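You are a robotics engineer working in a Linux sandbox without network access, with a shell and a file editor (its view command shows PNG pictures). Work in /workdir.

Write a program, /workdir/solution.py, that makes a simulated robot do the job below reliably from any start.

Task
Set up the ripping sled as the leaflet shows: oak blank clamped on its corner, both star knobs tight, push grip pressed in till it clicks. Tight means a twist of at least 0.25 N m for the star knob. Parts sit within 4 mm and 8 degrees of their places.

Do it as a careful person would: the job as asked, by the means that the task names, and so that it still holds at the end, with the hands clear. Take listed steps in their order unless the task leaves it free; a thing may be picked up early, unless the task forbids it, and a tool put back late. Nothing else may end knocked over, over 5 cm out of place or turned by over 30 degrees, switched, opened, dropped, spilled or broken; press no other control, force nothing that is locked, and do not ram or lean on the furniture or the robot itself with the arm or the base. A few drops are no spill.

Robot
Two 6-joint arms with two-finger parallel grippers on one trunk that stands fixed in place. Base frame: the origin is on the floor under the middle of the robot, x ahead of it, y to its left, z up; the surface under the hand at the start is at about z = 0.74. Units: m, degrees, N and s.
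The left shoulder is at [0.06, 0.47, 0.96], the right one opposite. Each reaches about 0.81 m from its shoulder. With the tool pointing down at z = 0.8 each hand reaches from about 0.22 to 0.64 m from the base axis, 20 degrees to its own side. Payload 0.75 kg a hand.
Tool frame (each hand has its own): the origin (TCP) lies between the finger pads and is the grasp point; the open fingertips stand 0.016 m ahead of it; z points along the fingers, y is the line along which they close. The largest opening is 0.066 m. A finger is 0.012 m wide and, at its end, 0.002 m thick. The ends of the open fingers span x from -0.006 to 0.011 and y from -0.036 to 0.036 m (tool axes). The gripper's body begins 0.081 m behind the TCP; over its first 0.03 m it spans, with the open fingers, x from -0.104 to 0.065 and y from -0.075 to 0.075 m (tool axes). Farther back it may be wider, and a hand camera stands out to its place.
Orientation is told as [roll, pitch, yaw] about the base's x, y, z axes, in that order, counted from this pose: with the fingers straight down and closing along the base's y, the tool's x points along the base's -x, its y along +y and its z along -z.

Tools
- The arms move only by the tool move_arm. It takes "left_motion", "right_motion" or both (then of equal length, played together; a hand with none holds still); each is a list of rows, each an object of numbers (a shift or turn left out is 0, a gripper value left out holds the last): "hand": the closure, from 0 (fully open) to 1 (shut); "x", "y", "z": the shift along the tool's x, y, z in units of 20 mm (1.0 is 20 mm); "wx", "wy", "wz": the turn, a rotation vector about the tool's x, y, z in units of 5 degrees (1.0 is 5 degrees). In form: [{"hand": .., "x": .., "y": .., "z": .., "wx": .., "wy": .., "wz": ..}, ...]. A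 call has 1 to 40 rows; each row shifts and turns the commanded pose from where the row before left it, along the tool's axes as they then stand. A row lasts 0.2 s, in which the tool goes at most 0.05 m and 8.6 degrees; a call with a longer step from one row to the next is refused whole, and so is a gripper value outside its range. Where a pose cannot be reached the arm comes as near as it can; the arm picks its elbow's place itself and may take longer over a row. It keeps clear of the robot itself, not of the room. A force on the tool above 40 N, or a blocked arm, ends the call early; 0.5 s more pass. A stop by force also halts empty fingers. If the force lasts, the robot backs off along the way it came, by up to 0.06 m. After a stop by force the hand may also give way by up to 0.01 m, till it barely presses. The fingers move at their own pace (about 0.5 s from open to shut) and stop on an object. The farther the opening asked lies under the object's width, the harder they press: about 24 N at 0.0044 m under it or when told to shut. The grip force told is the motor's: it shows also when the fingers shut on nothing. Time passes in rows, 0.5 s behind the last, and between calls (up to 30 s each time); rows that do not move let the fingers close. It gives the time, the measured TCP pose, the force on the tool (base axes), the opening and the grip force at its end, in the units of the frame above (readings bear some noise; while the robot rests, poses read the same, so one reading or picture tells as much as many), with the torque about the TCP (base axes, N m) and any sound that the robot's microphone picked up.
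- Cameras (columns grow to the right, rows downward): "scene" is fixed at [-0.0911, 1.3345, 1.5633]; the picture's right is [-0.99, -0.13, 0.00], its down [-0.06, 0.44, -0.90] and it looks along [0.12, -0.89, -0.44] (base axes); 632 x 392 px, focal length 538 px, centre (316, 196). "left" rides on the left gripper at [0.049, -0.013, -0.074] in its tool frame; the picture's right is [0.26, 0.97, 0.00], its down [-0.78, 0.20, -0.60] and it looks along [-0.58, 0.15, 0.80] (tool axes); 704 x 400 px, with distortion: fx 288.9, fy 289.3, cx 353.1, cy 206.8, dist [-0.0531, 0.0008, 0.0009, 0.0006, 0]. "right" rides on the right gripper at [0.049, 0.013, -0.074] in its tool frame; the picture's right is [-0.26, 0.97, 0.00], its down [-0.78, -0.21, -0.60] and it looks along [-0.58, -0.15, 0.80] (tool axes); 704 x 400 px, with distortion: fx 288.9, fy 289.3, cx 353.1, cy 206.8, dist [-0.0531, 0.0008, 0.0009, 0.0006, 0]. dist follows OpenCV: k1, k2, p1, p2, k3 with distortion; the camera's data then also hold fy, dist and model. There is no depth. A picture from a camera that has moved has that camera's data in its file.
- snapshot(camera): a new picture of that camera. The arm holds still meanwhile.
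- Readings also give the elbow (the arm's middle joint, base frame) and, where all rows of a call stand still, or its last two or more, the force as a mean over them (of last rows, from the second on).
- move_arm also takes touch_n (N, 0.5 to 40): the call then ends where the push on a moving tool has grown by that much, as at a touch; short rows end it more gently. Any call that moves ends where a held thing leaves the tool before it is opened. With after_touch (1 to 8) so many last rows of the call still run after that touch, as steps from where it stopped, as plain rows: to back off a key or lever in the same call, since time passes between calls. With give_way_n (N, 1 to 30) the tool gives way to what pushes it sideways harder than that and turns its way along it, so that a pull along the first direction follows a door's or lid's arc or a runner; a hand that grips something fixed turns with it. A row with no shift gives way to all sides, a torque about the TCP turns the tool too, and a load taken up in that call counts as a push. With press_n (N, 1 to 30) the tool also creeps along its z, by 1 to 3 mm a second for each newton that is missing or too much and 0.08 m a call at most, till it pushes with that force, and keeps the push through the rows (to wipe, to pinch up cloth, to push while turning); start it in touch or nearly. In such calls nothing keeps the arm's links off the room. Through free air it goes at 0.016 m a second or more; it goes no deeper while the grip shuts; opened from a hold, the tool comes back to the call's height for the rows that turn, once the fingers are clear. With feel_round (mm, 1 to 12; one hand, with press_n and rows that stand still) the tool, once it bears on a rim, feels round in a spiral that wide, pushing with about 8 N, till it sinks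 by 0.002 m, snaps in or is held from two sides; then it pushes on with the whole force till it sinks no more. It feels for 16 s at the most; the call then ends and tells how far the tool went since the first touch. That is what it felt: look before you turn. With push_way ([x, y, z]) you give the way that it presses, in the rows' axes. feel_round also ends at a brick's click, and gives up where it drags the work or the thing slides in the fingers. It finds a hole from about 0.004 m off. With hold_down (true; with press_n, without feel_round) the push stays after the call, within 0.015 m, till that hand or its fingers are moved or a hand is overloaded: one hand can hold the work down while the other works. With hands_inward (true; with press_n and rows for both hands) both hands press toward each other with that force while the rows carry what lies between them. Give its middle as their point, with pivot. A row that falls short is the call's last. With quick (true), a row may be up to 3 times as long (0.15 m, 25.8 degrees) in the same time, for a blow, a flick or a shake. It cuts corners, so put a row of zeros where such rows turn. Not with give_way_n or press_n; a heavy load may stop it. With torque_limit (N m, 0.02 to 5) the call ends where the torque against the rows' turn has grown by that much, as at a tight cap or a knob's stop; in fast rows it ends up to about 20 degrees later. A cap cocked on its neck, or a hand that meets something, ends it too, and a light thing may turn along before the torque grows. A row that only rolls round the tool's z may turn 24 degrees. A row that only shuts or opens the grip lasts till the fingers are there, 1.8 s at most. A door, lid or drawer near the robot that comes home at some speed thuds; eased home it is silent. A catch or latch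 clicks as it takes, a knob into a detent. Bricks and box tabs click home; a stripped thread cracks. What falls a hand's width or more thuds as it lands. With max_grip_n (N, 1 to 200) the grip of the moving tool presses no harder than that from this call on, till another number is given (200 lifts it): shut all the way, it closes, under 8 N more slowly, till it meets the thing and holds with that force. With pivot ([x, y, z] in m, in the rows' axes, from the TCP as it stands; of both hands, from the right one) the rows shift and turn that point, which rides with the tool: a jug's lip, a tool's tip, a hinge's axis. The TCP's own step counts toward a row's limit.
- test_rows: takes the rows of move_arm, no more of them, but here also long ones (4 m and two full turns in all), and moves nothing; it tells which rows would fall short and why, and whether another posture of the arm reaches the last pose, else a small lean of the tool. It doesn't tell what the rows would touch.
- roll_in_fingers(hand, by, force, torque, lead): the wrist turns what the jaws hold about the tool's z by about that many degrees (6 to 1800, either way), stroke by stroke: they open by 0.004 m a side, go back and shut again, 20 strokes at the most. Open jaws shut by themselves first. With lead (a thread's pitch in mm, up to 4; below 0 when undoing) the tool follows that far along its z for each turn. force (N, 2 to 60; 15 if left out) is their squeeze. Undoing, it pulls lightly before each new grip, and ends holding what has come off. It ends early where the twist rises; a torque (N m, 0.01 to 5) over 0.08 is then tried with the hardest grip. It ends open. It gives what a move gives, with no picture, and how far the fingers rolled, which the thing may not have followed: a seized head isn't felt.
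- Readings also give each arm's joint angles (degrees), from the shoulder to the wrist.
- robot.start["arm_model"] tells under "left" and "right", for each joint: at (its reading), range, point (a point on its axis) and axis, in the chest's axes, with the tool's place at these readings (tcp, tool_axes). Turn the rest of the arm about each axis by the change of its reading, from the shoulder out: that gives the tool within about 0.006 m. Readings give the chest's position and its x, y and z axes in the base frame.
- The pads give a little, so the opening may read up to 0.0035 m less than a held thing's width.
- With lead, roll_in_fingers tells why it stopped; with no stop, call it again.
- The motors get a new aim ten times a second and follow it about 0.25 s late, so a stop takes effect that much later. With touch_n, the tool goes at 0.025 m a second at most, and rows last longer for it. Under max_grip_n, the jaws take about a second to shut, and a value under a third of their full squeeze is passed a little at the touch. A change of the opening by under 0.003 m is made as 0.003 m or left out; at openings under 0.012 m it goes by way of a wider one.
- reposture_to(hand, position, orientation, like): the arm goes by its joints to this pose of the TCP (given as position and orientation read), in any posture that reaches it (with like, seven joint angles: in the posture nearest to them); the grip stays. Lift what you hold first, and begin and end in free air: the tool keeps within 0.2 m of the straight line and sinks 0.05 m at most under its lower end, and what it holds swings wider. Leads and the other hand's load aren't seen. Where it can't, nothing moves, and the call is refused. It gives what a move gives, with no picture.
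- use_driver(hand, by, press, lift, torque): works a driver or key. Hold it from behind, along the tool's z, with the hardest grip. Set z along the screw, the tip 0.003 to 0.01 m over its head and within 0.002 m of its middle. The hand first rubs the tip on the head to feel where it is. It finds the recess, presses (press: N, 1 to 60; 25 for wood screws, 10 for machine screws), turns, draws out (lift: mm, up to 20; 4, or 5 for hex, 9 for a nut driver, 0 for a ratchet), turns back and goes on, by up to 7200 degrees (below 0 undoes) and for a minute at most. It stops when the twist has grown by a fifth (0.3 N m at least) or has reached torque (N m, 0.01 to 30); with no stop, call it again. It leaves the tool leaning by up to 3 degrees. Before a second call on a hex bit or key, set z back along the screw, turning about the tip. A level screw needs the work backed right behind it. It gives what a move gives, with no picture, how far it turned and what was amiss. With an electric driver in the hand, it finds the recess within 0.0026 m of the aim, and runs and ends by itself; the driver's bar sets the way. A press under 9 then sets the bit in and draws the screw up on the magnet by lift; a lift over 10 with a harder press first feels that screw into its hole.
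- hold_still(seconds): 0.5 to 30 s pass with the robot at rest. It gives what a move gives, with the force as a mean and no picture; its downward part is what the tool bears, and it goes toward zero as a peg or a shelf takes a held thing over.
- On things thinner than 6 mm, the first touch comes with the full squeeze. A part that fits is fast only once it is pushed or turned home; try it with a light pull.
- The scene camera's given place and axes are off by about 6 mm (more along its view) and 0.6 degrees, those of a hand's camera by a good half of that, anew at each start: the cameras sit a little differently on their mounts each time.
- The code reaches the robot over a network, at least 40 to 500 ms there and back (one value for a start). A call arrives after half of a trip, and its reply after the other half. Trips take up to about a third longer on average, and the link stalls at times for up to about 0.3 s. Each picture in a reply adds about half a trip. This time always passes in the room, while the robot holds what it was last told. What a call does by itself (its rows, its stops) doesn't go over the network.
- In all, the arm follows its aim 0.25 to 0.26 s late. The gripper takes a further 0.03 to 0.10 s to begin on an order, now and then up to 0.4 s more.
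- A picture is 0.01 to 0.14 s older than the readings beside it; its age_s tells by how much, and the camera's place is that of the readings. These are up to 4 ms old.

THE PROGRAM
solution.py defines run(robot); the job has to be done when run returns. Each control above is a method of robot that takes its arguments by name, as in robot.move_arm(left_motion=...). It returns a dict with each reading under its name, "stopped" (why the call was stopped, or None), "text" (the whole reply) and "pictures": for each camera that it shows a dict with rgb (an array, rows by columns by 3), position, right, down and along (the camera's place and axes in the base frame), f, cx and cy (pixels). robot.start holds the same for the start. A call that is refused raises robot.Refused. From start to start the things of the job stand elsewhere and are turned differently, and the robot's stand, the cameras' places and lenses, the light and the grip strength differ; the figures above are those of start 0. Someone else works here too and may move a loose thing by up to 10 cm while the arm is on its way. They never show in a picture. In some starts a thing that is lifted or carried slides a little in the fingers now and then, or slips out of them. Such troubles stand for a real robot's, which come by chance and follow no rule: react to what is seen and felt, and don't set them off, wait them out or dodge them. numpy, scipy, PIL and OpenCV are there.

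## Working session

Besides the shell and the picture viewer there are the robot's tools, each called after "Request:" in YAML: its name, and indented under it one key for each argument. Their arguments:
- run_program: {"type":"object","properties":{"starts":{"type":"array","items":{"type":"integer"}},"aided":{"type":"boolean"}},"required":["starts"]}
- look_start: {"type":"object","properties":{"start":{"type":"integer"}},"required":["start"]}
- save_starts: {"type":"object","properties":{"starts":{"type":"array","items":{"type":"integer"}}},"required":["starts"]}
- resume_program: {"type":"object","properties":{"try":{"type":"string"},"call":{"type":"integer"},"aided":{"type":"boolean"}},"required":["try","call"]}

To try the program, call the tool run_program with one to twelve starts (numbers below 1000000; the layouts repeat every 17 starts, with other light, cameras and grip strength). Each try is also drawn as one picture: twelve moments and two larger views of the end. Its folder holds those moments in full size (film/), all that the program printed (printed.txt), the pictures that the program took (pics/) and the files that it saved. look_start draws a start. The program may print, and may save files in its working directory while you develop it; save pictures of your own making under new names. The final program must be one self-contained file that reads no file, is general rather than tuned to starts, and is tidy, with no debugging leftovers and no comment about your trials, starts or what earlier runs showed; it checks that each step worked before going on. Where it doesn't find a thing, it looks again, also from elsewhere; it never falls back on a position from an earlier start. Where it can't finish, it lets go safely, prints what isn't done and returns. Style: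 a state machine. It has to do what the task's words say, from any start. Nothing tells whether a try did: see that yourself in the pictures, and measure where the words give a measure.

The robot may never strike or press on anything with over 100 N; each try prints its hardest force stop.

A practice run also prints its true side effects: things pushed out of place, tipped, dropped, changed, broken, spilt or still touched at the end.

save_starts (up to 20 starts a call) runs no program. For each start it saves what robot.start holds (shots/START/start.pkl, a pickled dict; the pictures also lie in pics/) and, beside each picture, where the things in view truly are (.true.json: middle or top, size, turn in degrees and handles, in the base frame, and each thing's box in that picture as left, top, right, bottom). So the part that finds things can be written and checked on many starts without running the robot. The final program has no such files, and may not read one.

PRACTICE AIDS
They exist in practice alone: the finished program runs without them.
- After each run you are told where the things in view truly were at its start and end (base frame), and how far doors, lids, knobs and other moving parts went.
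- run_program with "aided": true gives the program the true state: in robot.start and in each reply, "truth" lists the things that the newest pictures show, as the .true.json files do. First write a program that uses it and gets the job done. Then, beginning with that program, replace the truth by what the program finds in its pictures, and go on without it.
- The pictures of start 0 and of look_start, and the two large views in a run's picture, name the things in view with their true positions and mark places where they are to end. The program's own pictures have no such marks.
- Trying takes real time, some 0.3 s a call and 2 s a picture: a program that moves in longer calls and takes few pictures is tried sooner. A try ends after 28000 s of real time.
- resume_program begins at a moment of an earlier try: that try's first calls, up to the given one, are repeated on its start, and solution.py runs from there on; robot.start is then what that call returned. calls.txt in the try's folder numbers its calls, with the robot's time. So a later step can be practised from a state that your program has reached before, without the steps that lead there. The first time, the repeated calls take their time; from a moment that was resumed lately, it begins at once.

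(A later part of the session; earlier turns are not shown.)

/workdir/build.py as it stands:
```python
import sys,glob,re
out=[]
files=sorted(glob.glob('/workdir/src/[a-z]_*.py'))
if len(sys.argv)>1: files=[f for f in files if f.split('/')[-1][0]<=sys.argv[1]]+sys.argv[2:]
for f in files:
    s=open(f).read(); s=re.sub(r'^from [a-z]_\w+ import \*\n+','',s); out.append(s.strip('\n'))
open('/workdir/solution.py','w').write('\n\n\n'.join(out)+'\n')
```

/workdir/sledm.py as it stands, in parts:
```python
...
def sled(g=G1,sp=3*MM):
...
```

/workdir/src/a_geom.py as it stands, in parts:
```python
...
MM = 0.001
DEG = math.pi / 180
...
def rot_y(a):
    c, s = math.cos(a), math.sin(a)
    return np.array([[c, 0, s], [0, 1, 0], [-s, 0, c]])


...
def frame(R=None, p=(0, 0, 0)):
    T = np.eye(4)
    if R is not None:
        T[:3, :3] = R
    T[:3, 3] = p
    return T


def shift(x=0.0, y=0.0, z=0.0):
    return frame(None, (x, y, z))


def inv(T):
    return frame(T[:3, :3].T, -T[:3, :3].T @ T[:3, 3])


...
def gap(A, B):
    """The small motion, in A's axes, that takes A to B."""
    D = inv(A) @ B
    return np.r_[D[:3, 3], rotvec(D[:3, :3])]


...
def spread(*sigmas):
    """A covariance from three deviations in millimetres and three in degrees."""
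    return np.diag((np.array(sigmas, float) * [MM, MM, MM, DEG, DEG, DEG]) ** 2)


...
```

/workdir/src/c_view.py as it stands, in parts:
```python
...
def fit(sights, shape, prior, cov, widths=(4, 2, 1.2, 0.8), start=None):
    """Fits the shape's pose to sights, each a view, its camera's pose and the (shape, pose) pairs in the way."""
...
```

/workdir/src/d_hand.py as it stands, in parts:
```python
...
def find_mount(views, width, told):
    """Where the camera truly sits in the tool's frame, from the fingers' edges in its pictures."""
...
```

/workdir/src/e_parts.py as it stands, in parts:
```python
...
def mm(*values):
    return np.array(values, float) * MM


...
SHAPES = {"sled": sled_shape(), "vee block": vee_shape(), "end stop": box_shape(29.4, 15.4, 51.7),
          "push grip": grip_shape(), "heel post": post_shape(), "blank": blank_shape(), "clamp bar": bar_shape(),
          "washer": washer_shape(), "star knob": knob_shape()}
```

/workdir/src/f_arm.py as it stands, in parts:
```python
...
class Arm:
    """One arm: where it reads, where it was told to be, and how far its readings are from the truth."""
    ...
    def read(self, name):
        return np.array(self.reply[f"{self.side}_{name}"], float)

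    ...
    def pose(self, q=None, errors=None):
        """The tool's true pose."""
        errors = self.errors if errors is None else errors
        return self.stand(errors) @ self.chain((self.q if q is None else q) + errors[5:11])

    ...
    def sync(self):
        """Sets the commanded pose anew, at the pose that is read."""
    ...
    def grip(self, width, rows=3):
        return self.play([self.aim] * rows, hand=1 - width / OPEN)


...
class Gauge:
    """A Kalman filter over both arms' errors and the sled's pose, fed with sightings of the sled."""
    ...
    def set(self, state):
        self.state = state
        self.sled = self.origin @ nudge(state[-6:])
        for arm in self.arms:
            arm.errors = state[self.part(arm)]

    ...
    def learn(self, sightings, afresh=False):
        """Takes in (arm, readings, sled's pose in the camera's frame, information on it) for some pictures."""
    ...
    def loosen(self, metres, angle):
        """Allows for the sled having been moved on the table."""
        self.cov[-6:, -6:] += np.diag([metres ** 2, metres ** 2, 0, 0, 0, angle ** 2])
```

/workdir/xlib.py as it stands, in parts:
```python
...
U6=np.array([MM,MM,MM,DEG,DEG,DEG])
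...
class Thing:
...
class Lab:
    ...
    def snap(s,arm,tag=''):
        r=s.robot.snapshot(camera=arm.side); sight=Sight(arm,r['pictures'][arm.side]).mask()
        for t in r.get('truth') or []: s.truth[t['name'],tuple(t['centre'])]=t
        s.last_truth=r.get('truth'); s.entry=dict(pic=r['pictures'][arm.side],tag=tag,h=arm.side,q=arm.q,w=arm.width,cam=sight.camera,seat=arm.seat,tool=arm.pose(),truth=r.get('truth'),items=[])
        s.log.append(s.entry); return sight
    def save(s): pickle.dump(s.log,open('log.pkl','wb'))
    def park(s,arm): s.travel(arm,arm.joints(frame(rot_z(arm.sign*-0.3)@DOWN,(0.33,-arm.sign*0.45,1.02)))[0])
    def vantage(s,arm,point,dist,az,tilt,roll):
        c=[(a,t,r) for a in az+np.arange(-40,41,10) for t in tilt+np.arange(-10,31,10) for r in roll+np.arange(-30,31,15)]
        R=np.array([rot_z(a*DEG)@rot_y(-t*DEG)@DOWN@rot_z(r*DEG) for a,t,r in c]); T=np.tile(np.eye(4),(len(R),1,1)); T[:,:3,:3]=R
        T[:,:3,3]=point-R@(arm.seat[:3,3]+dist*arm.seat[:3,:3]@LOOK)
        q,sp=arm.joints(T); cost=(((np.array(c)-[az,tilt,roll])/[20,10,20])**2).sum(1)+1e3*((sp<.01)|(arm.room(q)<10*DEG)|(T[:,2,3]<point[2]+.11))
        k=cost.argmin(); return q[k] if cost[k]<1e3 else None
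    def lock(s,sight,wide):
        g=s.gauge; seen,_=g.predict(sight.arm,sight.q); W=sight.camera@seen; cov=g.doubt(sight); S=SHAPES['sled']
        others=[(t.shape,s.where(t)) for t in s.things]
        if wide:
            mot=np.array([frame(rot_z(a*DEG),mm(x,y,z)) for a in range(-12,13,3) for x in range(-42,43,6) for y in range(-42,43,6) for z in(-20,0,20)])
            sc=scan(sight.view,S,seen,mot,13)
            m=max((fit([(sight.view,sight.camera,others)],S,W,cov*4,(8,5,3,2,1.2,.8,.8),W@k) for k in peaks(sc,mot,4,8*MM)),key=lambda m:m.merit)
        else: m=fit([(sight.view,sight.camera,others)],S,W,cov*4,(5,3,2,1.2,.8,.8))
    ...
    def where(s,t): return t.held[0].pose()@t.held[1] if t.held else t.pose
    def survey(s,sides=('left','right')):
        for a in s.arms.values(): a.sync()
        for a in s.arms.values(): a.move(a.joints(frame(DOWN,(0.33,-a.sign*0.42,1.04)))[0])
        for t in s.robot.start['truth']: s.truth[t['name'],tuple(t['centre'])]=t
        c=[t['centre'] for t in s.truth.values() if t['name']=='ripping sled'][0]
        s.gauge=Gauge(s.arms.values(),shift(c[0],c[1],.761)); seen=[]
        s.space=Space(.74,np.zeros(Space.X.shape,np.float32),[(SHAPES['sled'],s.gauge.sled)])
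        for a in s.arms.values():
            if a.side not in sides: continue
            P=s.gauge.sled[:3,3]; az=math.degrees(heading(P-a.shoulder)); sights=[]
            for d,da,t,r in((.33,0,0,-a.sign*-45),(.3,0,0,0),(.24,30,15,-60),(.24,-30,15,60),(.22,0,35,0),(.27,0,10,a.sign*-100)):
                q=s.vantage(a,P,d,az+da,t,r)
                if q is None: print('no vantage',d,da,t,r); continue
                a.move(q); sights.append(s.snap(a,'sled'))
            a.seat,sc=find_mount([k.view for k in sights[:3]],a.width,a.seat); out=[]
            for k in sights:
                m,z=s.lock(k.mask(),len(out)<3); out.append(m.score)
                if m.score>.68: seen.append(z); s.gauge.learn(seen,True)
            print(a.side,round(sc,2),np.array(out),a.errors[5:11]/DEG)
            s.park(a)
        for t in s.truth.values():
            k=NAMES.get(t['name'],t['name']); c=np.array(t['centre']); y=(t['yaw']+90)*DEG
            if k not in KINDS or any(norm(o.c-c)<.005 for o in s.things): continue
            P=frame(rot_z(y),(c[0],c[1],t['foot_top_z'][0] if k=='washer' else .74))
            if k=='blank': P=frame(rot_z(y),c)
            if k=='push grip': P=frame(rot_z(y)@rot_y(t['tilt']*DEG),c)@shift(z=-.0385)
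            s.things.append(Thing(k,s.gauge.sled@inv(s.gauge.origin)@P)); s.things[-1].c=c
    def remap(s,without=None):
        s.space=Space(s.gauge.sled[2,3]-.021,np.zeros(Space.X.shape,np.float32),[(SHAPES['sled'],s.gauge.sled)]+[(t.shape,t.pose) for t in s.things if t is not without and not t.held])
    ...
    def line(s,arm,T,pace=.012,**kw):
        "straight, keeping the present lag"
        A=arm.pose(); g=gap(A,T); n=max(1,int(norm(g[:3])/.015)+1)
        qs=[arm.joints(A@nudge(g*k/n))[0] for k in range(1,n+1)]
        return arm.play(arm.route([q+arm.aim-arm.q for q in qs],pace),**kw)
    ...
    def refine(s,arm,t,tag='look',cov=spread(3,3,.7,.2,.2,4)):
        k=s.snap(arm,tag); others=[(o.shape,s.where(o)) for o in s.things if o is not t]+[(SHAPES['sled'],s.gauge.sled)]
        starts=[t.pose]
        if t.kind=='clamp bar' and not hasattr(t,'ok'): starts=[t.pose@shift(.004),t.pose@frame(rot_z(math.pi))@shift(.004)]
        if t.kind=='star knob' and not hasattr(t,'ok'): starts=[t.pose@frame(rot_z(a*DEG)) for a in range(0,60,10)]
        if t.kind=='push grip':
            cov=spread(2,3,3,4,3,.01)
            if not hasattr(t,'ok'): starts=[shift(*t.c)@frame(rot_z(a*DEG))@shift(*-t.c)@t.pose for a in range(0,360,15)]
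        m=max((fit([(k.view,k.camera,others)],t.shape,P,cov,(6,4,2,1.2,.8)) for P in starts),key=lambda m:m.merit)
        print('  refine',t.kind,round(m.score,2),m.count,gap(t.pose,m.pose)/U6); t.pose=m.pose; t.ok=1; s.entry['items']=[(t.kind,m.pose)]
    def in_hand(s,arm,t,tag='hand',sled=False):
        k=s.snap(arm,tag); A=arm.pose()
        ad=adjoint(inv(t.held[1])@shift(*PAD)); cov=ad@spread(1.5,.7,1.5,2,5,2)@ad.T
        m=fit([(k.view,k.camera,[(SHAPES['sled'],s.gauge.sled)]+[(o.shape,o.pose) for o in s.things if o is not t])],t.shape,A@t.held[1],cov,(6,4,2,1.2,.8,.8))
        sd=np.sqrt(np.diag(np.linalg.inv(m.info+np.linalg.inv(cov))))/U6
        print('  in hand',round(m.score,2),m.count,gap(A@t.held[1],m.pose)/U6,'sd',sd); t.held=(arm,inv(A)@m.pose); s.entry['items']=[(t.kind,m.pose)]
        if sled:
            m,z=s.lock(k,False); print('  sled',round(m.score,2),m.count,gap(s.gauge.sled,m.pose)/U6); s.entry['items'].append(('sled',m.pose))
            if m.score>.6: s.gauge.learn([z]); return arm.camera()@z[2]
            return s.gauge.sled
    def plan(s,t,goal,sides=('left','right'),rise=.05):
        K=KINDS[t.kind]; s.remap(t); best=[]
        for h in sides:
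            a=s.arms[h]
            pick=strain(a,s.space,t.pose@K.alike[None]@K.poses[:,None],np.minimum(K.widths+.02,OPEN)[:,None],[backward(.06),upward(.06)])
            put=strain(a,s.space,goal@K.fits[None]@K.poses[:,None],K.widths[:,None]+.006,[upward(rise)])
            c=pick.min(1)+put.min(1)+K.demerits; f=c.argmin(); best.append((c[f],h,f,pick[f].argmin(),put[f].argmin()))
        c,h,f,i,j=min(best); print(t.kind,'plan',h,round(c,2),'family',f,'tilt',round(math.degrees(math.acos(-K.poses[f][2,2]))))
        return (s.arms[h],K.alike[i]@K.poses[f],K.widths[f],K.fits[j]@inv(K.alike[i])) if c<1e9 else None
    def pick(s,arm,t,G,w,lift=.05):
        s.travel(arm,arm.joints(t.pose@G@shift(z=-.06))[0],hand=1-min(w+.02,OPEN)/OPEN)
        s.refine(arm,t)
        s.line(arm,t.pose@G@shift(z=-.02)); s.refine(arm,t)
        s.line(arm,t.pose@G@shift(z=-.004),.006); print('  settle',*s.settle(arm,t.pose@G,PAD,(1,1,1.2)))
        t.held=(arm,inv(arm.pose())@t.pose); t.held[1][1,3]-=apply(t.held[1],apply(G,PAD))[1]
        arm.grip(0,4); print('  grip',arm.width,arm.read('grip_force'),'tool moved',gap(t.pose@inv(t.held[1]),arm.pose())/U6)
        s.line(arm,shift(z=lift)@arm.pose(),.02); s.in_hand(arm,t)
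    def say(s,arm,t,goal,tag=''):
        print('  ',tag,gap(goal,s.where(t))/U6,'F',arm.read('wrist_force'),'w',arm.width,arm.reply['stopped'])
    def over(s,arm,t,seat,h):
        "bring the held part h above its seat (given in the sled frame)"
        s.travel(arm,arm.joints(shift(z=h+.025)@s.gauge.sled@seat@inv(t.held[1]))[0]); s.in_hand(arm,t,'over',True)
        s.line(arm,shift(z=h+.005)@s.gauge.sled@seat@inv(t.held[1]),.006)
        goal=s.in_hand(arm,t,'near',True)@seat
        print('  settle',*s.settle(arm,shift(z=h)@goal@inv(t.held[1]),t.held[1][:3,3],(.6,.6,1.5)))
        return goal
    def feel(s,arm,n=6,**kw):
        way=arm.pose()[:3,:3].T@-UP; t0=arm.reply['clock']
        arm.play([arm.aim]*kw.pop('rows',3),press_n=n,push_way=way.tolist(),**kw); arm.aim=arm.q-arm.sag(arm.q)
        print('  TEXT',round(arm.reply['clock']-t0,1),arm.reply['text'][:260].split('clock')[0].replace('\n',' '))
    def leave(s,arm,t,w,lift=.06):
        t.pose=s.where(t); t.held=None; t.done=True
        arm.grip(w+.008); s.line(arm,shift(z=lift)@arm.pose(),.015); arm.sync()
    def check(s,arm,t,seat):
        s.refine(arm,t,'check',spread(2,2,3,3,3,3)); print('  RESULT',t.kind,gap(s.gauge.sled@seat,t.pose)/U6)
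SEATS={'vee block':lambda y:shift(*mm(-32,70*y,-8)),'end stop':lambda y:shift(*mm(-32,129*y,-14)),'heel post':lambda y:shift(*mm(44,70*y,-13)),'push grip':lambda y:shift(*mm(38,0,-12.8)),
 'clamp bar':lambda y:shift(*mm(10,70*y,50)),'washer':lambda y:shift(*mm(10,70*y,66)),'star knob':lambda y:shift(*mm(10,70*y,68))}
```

View /workdir/v/a.png

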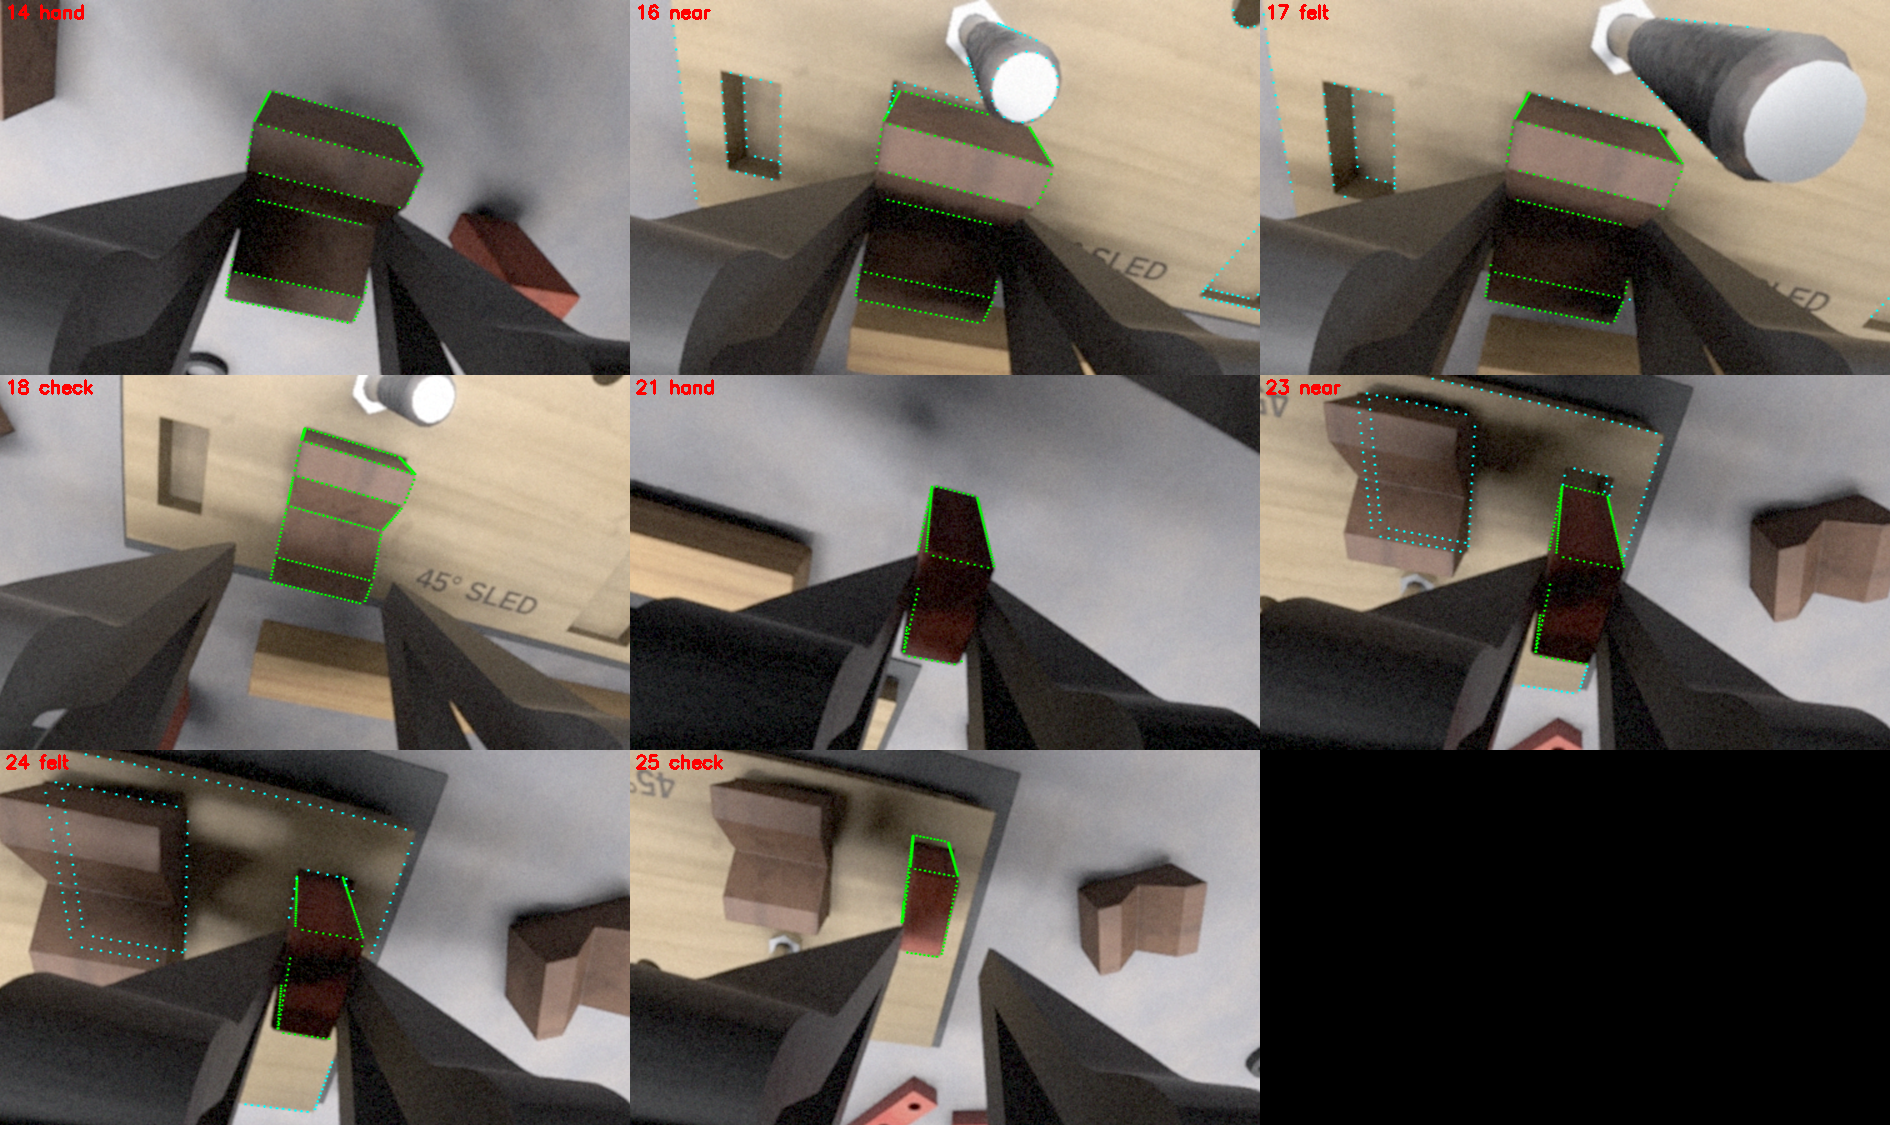

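```bash
cd /workdir && python - <<'E'
s=open('xlib.py').read()
s=s.replace("a.seat,sc=find_mount([k.view for k in sights[:3]],a.width,a.seat); out=[]","for k in sights: k.view.free[:]=1\n            a.seat,sc=find_mount([k.view for k in sights[:3]],a.width,a.seat); out=[]")
s=s.replace("    def save(s): pickle.dump(s.log,open('log.pkl','wb'))","""    def save(s): pickle.dump(s.log,open('log.pkl','wb'))
    def mark(s,name):
        st=dict(arms={h:{k:v for k,v in a.__dict__.items() if k!='robot'} for h,a in s.arms.items()},gauge=(s.gauge.origin,s.gauge.state,s.gauge.cov),
          things=[(t.kind,t.pose,t.done,t.c,hasattr(t,'ok'),(t.held[0].side,t.held[1]) if t.held else None) for t in s.things])
        pickle.dump(st,open(name+'.pkl','wb')); print('MARK',name,'clock',max(a.reply['clock'] for a in s.arms.values()))
    @classmethod
    def load(cls,robot,path):
        st=pickle.load(open(path,'rb')); s=cls.__new__(cls); s.robot=robot; s.log=[]; s.truth={}; s.arms={}; s.things=[]
        for h,d in st['arms'].items(): a=s.arms[h]=Arm.__new__(Arm); a.__dict__.update(d); a.robot=robot
        s.gauge=Gauge(s.arms.values(),st['gauge'][0]); s.gauge.set(st['gauge'][1]); s.gauge.cov=st['gauge'][2]
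        for k,p,dn,c,ok,held in st['things']:
            t=Thing(k,p); t.done=dn; t.c=c; s.things.append(t)
            if ok: t.ok=1
            if held: t.held=(s.arms[held[0]],held[1])
        s.remap(); return s""")
s=s.replace("""        if sled:
            m,z""","""        if sled:
            s.gauge.loosen(.0005,.2*DEG); m,z""")
s=s.replace("""    def leave(s,arm,t,w,lift=.06):
        t.pose=s.where(t); t.held=None; t.done=True
        arm.grip(w+.008); s.line(arm,shift(z=lift)@arm.pose(),.015); arm.sync()
    def check(s,arm,t,seat):
        s.refine(arm,t,'check',spread(2,2,3,3,3,3)); print('  RESULT',t.kind,gap(s.gauge.sled@seat,t.pose)/U6)""","""    def leave(s,arm,t,w,lift=.06):
        t.pose=s.where(t); t.held=None; t.done=True
        arm.grip(w+.008); s.line(arm,arm.pose()@shift(z=-lift),.015); arm.sync()
    def check(s,arm,t,seat):
        k=s.snap(arm,'check'); s.gauge.loosen(.001,.4*DEG); m,z=s.lock(k,False); old=s.gauge.sled
        if m.score>.6: s.gauge.learn([z])
        others=[(o.shape,s.where(o)) for o in s.things if o is not t]+[(SHAPES['sled'],s.gauge.sled)]
        r=fit([(k.view,k.camera,others)],t.shape,m.pose@seat,spread(1,1,2,2,2,2),(4,2,1.2,.8),t.pose); t.pose=r.pose; s.entry['items']=[(t.kind,r.pose),('sled',m.pose)]
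        print('  RESULT',t.kind,round(r.score,2),gap(m.pose@seat,t.pose)/U6,'sled',round(m.score,2),gap(s.gauge.origin,s.gauge.sled)/U6)
    def job(s,kind,y,depth,seats=None,insert=None):
        best=None
        for t in [t for t in s.things if t.kind==kind and not t.done]:
            for seat in seats or [SEATS[kind](y)]:
                p=s.plan(t,s.gauge.sled@seat,rise=depth*MM+.025)
                if p and (best is None or p[4]<best[2][4]): best=t,seat,p
        if not best: print('NO PLAN',kind); return
        t,seat,(arm,G,w,turn,_)=best; seat=seat@turn; s.remap(t)
        s.pick(arm,t,G,w)
        goal=s.over(arm,t,seat,depth*MM+.003); s.say(arm,t,goal,'above')
        if insert: insert(s,arm,t,goal)
        else: s.feel(arm,8,feel_round=3)
        s.say(arm,t,goal,'felt')
        s.leave(arm,t,w); s.check(arm,t,seat); s.park(arm)""")
s=s.replace("K.fits[j]@inv(K.alike[i])) if","K.fits[j]@inv(K.alike[i]),c) if")
s=s.replace("print('  refine',t.kind","0 and print('  refine',t.kind").replace("print('  in hand'","(tag!='over') and print('  in hand'").replace("print('  sled',","(tag!='over') and print('  sled',")
s=s.replace("arm.reply['stopped'])","(arm.reply['stopped'] or '')[:90])").replace("print('  TEXT',round(arm.reply['clock']-t0,1),arm.reply['text'][:260].split('clock')[0].replace('\\n',' '))","print('  took',round(arm.reply['clock']-t0,1),{k:v for k,v in arm.reply.items() if 'sound' in k or 'heard' in k})")
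open('xlib.py','w').write(s)
E
cat > x2.py <<'E'
def plain(n):
    def f(L,arm,t,goal):
        L.feel(arm,n,rows=10); L.say(arm,t,goal,'plain')
        if gap(goal,L.where(t))[2]>.003 and t.kind!='blank': L.feel(arm,8 if t.kind!='push grip' else 15,feel_round=2.5)
    return f
def run(robot):
    L=Lab(robot)
    try:
        L.survey(); L.mark('m0')
        for y in(1,-1): L.job('vee block',y,8,insert=plain(3))
        for y in(1,-1): L.job('end stop',y,14,insert=plain(3))
        L.mark('m1')
        L.job('push grip',0,13,insert=plain(3)); print(L.arms['right'].reply['text'])
        for y in(1,-1): L.job('heel post',y,13,insert=plain(3))
        L.mark('m2')
        L.job('blank',0,30,[shift(*mm(-32,0,29))@frame(rot_y(a*DEG)) for a in(45,-45)],plain(3))
        for y in(1,-1): L.job('clamp bar',y,26,insert=plain(3))
        L.mark('m3')
    finally: L.save()
E
python build.py h xlib.py x2.py
```

```text
(no output)
```

Request:
run_program:
  starts: [0]
  aided: true

```text
start 0: the program crashed; ended at 244 s after 110 calls; force stops 4, the hardest at 49 N; side effects: sl grip on the floor; picture: runs/012_start0/film.png
truly, at the start (base frame, m): vee block middle [0.354, 0.306, 0.755], turned 127.0 degrees; end stop middle [0.27, 0.108, 0.766], turned -84.0 degrees; heel post middle [0.305, -0.371, 0.777], turned 108.0 degrees; clamp bar middle [0.601, 0.106, 0.748], turned 57.0 degrees; washer middle [0.272, -0.31, 0.753], turned -90.0 degrees; vee block middle [0.407, 0.209, 0.755], turned 29.0 degrees; end stop middle [0.309, 0.393, 0.766], turned -140.0 degrees; heel post middle [0.547, -0.241, 0.777], turned -81.0 degrees; clamp bar middle [0.589, 0.21, 0.748], turned -169.0 degrees; washer middle [0.328, -0.31, 0.753], turned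 -90.0 degrees; short oak blank middle [0.328, -0.055, 0.755], turned -88.0 degrees; star knob middle [0.494, -0.236, 0.751], turned -93.0 degrees; star knob middle [0.608, -0.154, 0.751], turned 36.0 degrees; push grip middle [0.364, -0.303, 0.755], turned 150.0 degrees; ripping sled middle [0.442, -0.025, 0.79], turned -90.0 degrees; rubber ring middle [0.488, 0.382, 0.744], turned -90.0 degrees
truly, at the end (base frame, m): vee block middle [0.354, 0.306, 0.755], turned 127.0 degrees; end stop middle [0.412, 0.105, 0.773], turned -90.0 degrees; heel post middle [0.305, -0.371, 0.777], turned 108.0 degrees; clamp bar middle [0.601, 0.106, 0.748], turned 57.0 degrees; vee block middle [0.411, 0.047, 0.768], turned -90.0 degrees; end stop middle [0.309, 0.393, 0.766], turned -140.0 degrees; heel post middle [0.547, -0.241, 0.777], turned -81.0 degrees; clamp bar middle [0.589, 0.21, 0.748], turned -169.0 degrees; short oak blank middle [0.328, -0.055, 0.755], turned -88.0 degrees; star knob middle [0.494, -0.236, 0.751], turned -93.0 degrees; star knob middle [0.608, -0.154, 0.751], turned 36.0 degrees; rubber ring middle [0.488, 0.45, 0.744], turned -90.0 degrees; rubber ring middle [0.488, 0.382, 0.744], turned -90.0 degrees; rubber ring middle [0.488, 0.518, 0.744], turned -90.0 degrees; rubber ring middle [0.552, 0.45, 0.744], turned -90.0 degrees; rubber ring middle [0.552, 0.382, 0.744], turned -90.0 degrees
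 -0.39 -1.41  0.77  0.12] sd [0.23 0.14 0.39 0.21 0.32 0.37]
  in hand 0.62 126 [-0.17 -0.28  0.26  0.02  0.46 -0.04] sd [0.27 0.15 0.38 0.21 0.36 0.35]
  sled 0.71 115 [ 0.18  0.17  0.48  0.1  -0.1  -0.04]
  settle [-0.54 -0.49  0.33 -0.92 -0.85 -0.03] 8
   above [ 0.57  0.52 16.67  0.93  0.84  0.02] F [ 1.1 -1.6 -1.5] w 0.0151 
  took 2.7 {}
   plain [ 2.18 -2.28 11.86  0.4   0.47 -0.02] F [-1.5  1.7  6.6] w 0.0151 
  took 18.2 {}
   felt [ 0.83 -0.64 -2.15 -0.25  0.03 -0.03] F [-2.2  0.   2.4] w 0.0151 stopped in row 3 (left hand): it sank and bears again, or is held from two sides; the comm
  RESULT end stop 0.78 [-0.43 -0.79  0.64 -0.31  0.79  1.01] sled 0.8 [-0.54  3.35 -1.96  0.01  0.    0.47]
end stop plan left inf family 0 tilt 0
NO PLAN end stop
MARK m1 clock 195.0
push grip plan right 0.69 family 3 tilt 48
  settle [ 0.6   8.52 -7.04 -4.4   0.82  0.55] 8
  grip 0.0267 23.9 tool moved [ 1.74  1.2   3.16 -0.66  0.09  0.75]
  in hand 0.77 152 [-1.33 -0.02 -0.16  0.46 -0.18 -0.24] sd [0.36 0.11 0.12 0.21 0.72 1.92]
  in hand 0.12 104 [-2.61 -0.64 -0.54 -0.77  2.7  -0.05] sd [0.94 0.23 0.55 0.6  1.36 1.97]
  sled 0.0 0 [ 0. -0. -0.  0.  0. -0.]
Traceback (most recent call last):
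  File "solution.py", line 1101, in run
    L.job('push grip',0,13,insert=plain(3)); print(L.arms['right'].reply['text'])
    ~~~~~^^^^^^^^^^^^^^^^^^^^^^^^^^^^^^^^^^
  File "solution.py", line 1080, in job
    goal=s.over(arm,t,seat,depth*MM+.003); s.say(arm,t,goal,'above')
  File "solution.py", line 1056, in over
    print('  settle',*s.settle(arm,shift(z=h)@goal@inv(t.held[1]),t.held[1][:3,3],(.6,.6,1.5)))
                      ~~~~~~~~^^^^^^^^^^^^^^^^^^^^^^^^^^^^^^^^^^^^^^^^^^^^^^^^^^^^^^^^^^^^^^^^
  File "solution.py", line 1010, in settle
    arm.play([arm.aim+dq/2,arm.aim+dq])
    ~~~~~~~~^^^^^^^^^^^^^^^^^^^^^^^^^^^
  File "solution.py", line 653, in play
    self.note(self.robot.move_arm(**{self.side + "_motion": rows}, **options))
              ~~~~~~~~~~~~~~~~~~~^^^^^^^^^^^^^^^^^^^^^^^^^^^^^^^^^^^^^^^^^^^^
Refused: row 1 steps farther than a row can; nothing moved
```

```bash
cd /workdir && ls && wc -l src/*.py xlib.py x2.py && cat build.py py
```

```text
armfit.py
base.py
build.py
dev.py
fingerfit.py
fitlib.py
mont.py
partfit.py
pics
py
runs
shots
show.py
sledfit.py
sledm.py
solution.py
src
start0
v
vis.py
x1.py
x2.py
xlib.py
  103 src/a_geom.py
  114 src/b_shape.py
  152 src/c_view.py
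   54 src/d_hand.py
  116 src/e_parts.py
  215 src/f_arm.py
   91 src/g_space.py
   72 src/h_plan.py
  174 xlib.py
   19 x2.py
 1110 total
import sys,glob,re
out=[]
files=sorted(glob.glob('/workdir/src/[a-z]_*.py'))
if len(sys.argv)>1: files=[f for f in files if f.split('/')[-1][0]<=sys.argv[1]]+sys.argv[2:]
for f in files:
    s=open(f).read(); s=re.sub(r'^from [a-z]_\w+ import \*\n+','',s); out.append(s.strip('\n'))
open('/workdir/solution.py','w').write('\n\n\n'.join(out)+'\n')
#!/bin/bash
PYTHONPATH=/workdir:/workdir/src:$PYTHONPATH exec python "$@"
```

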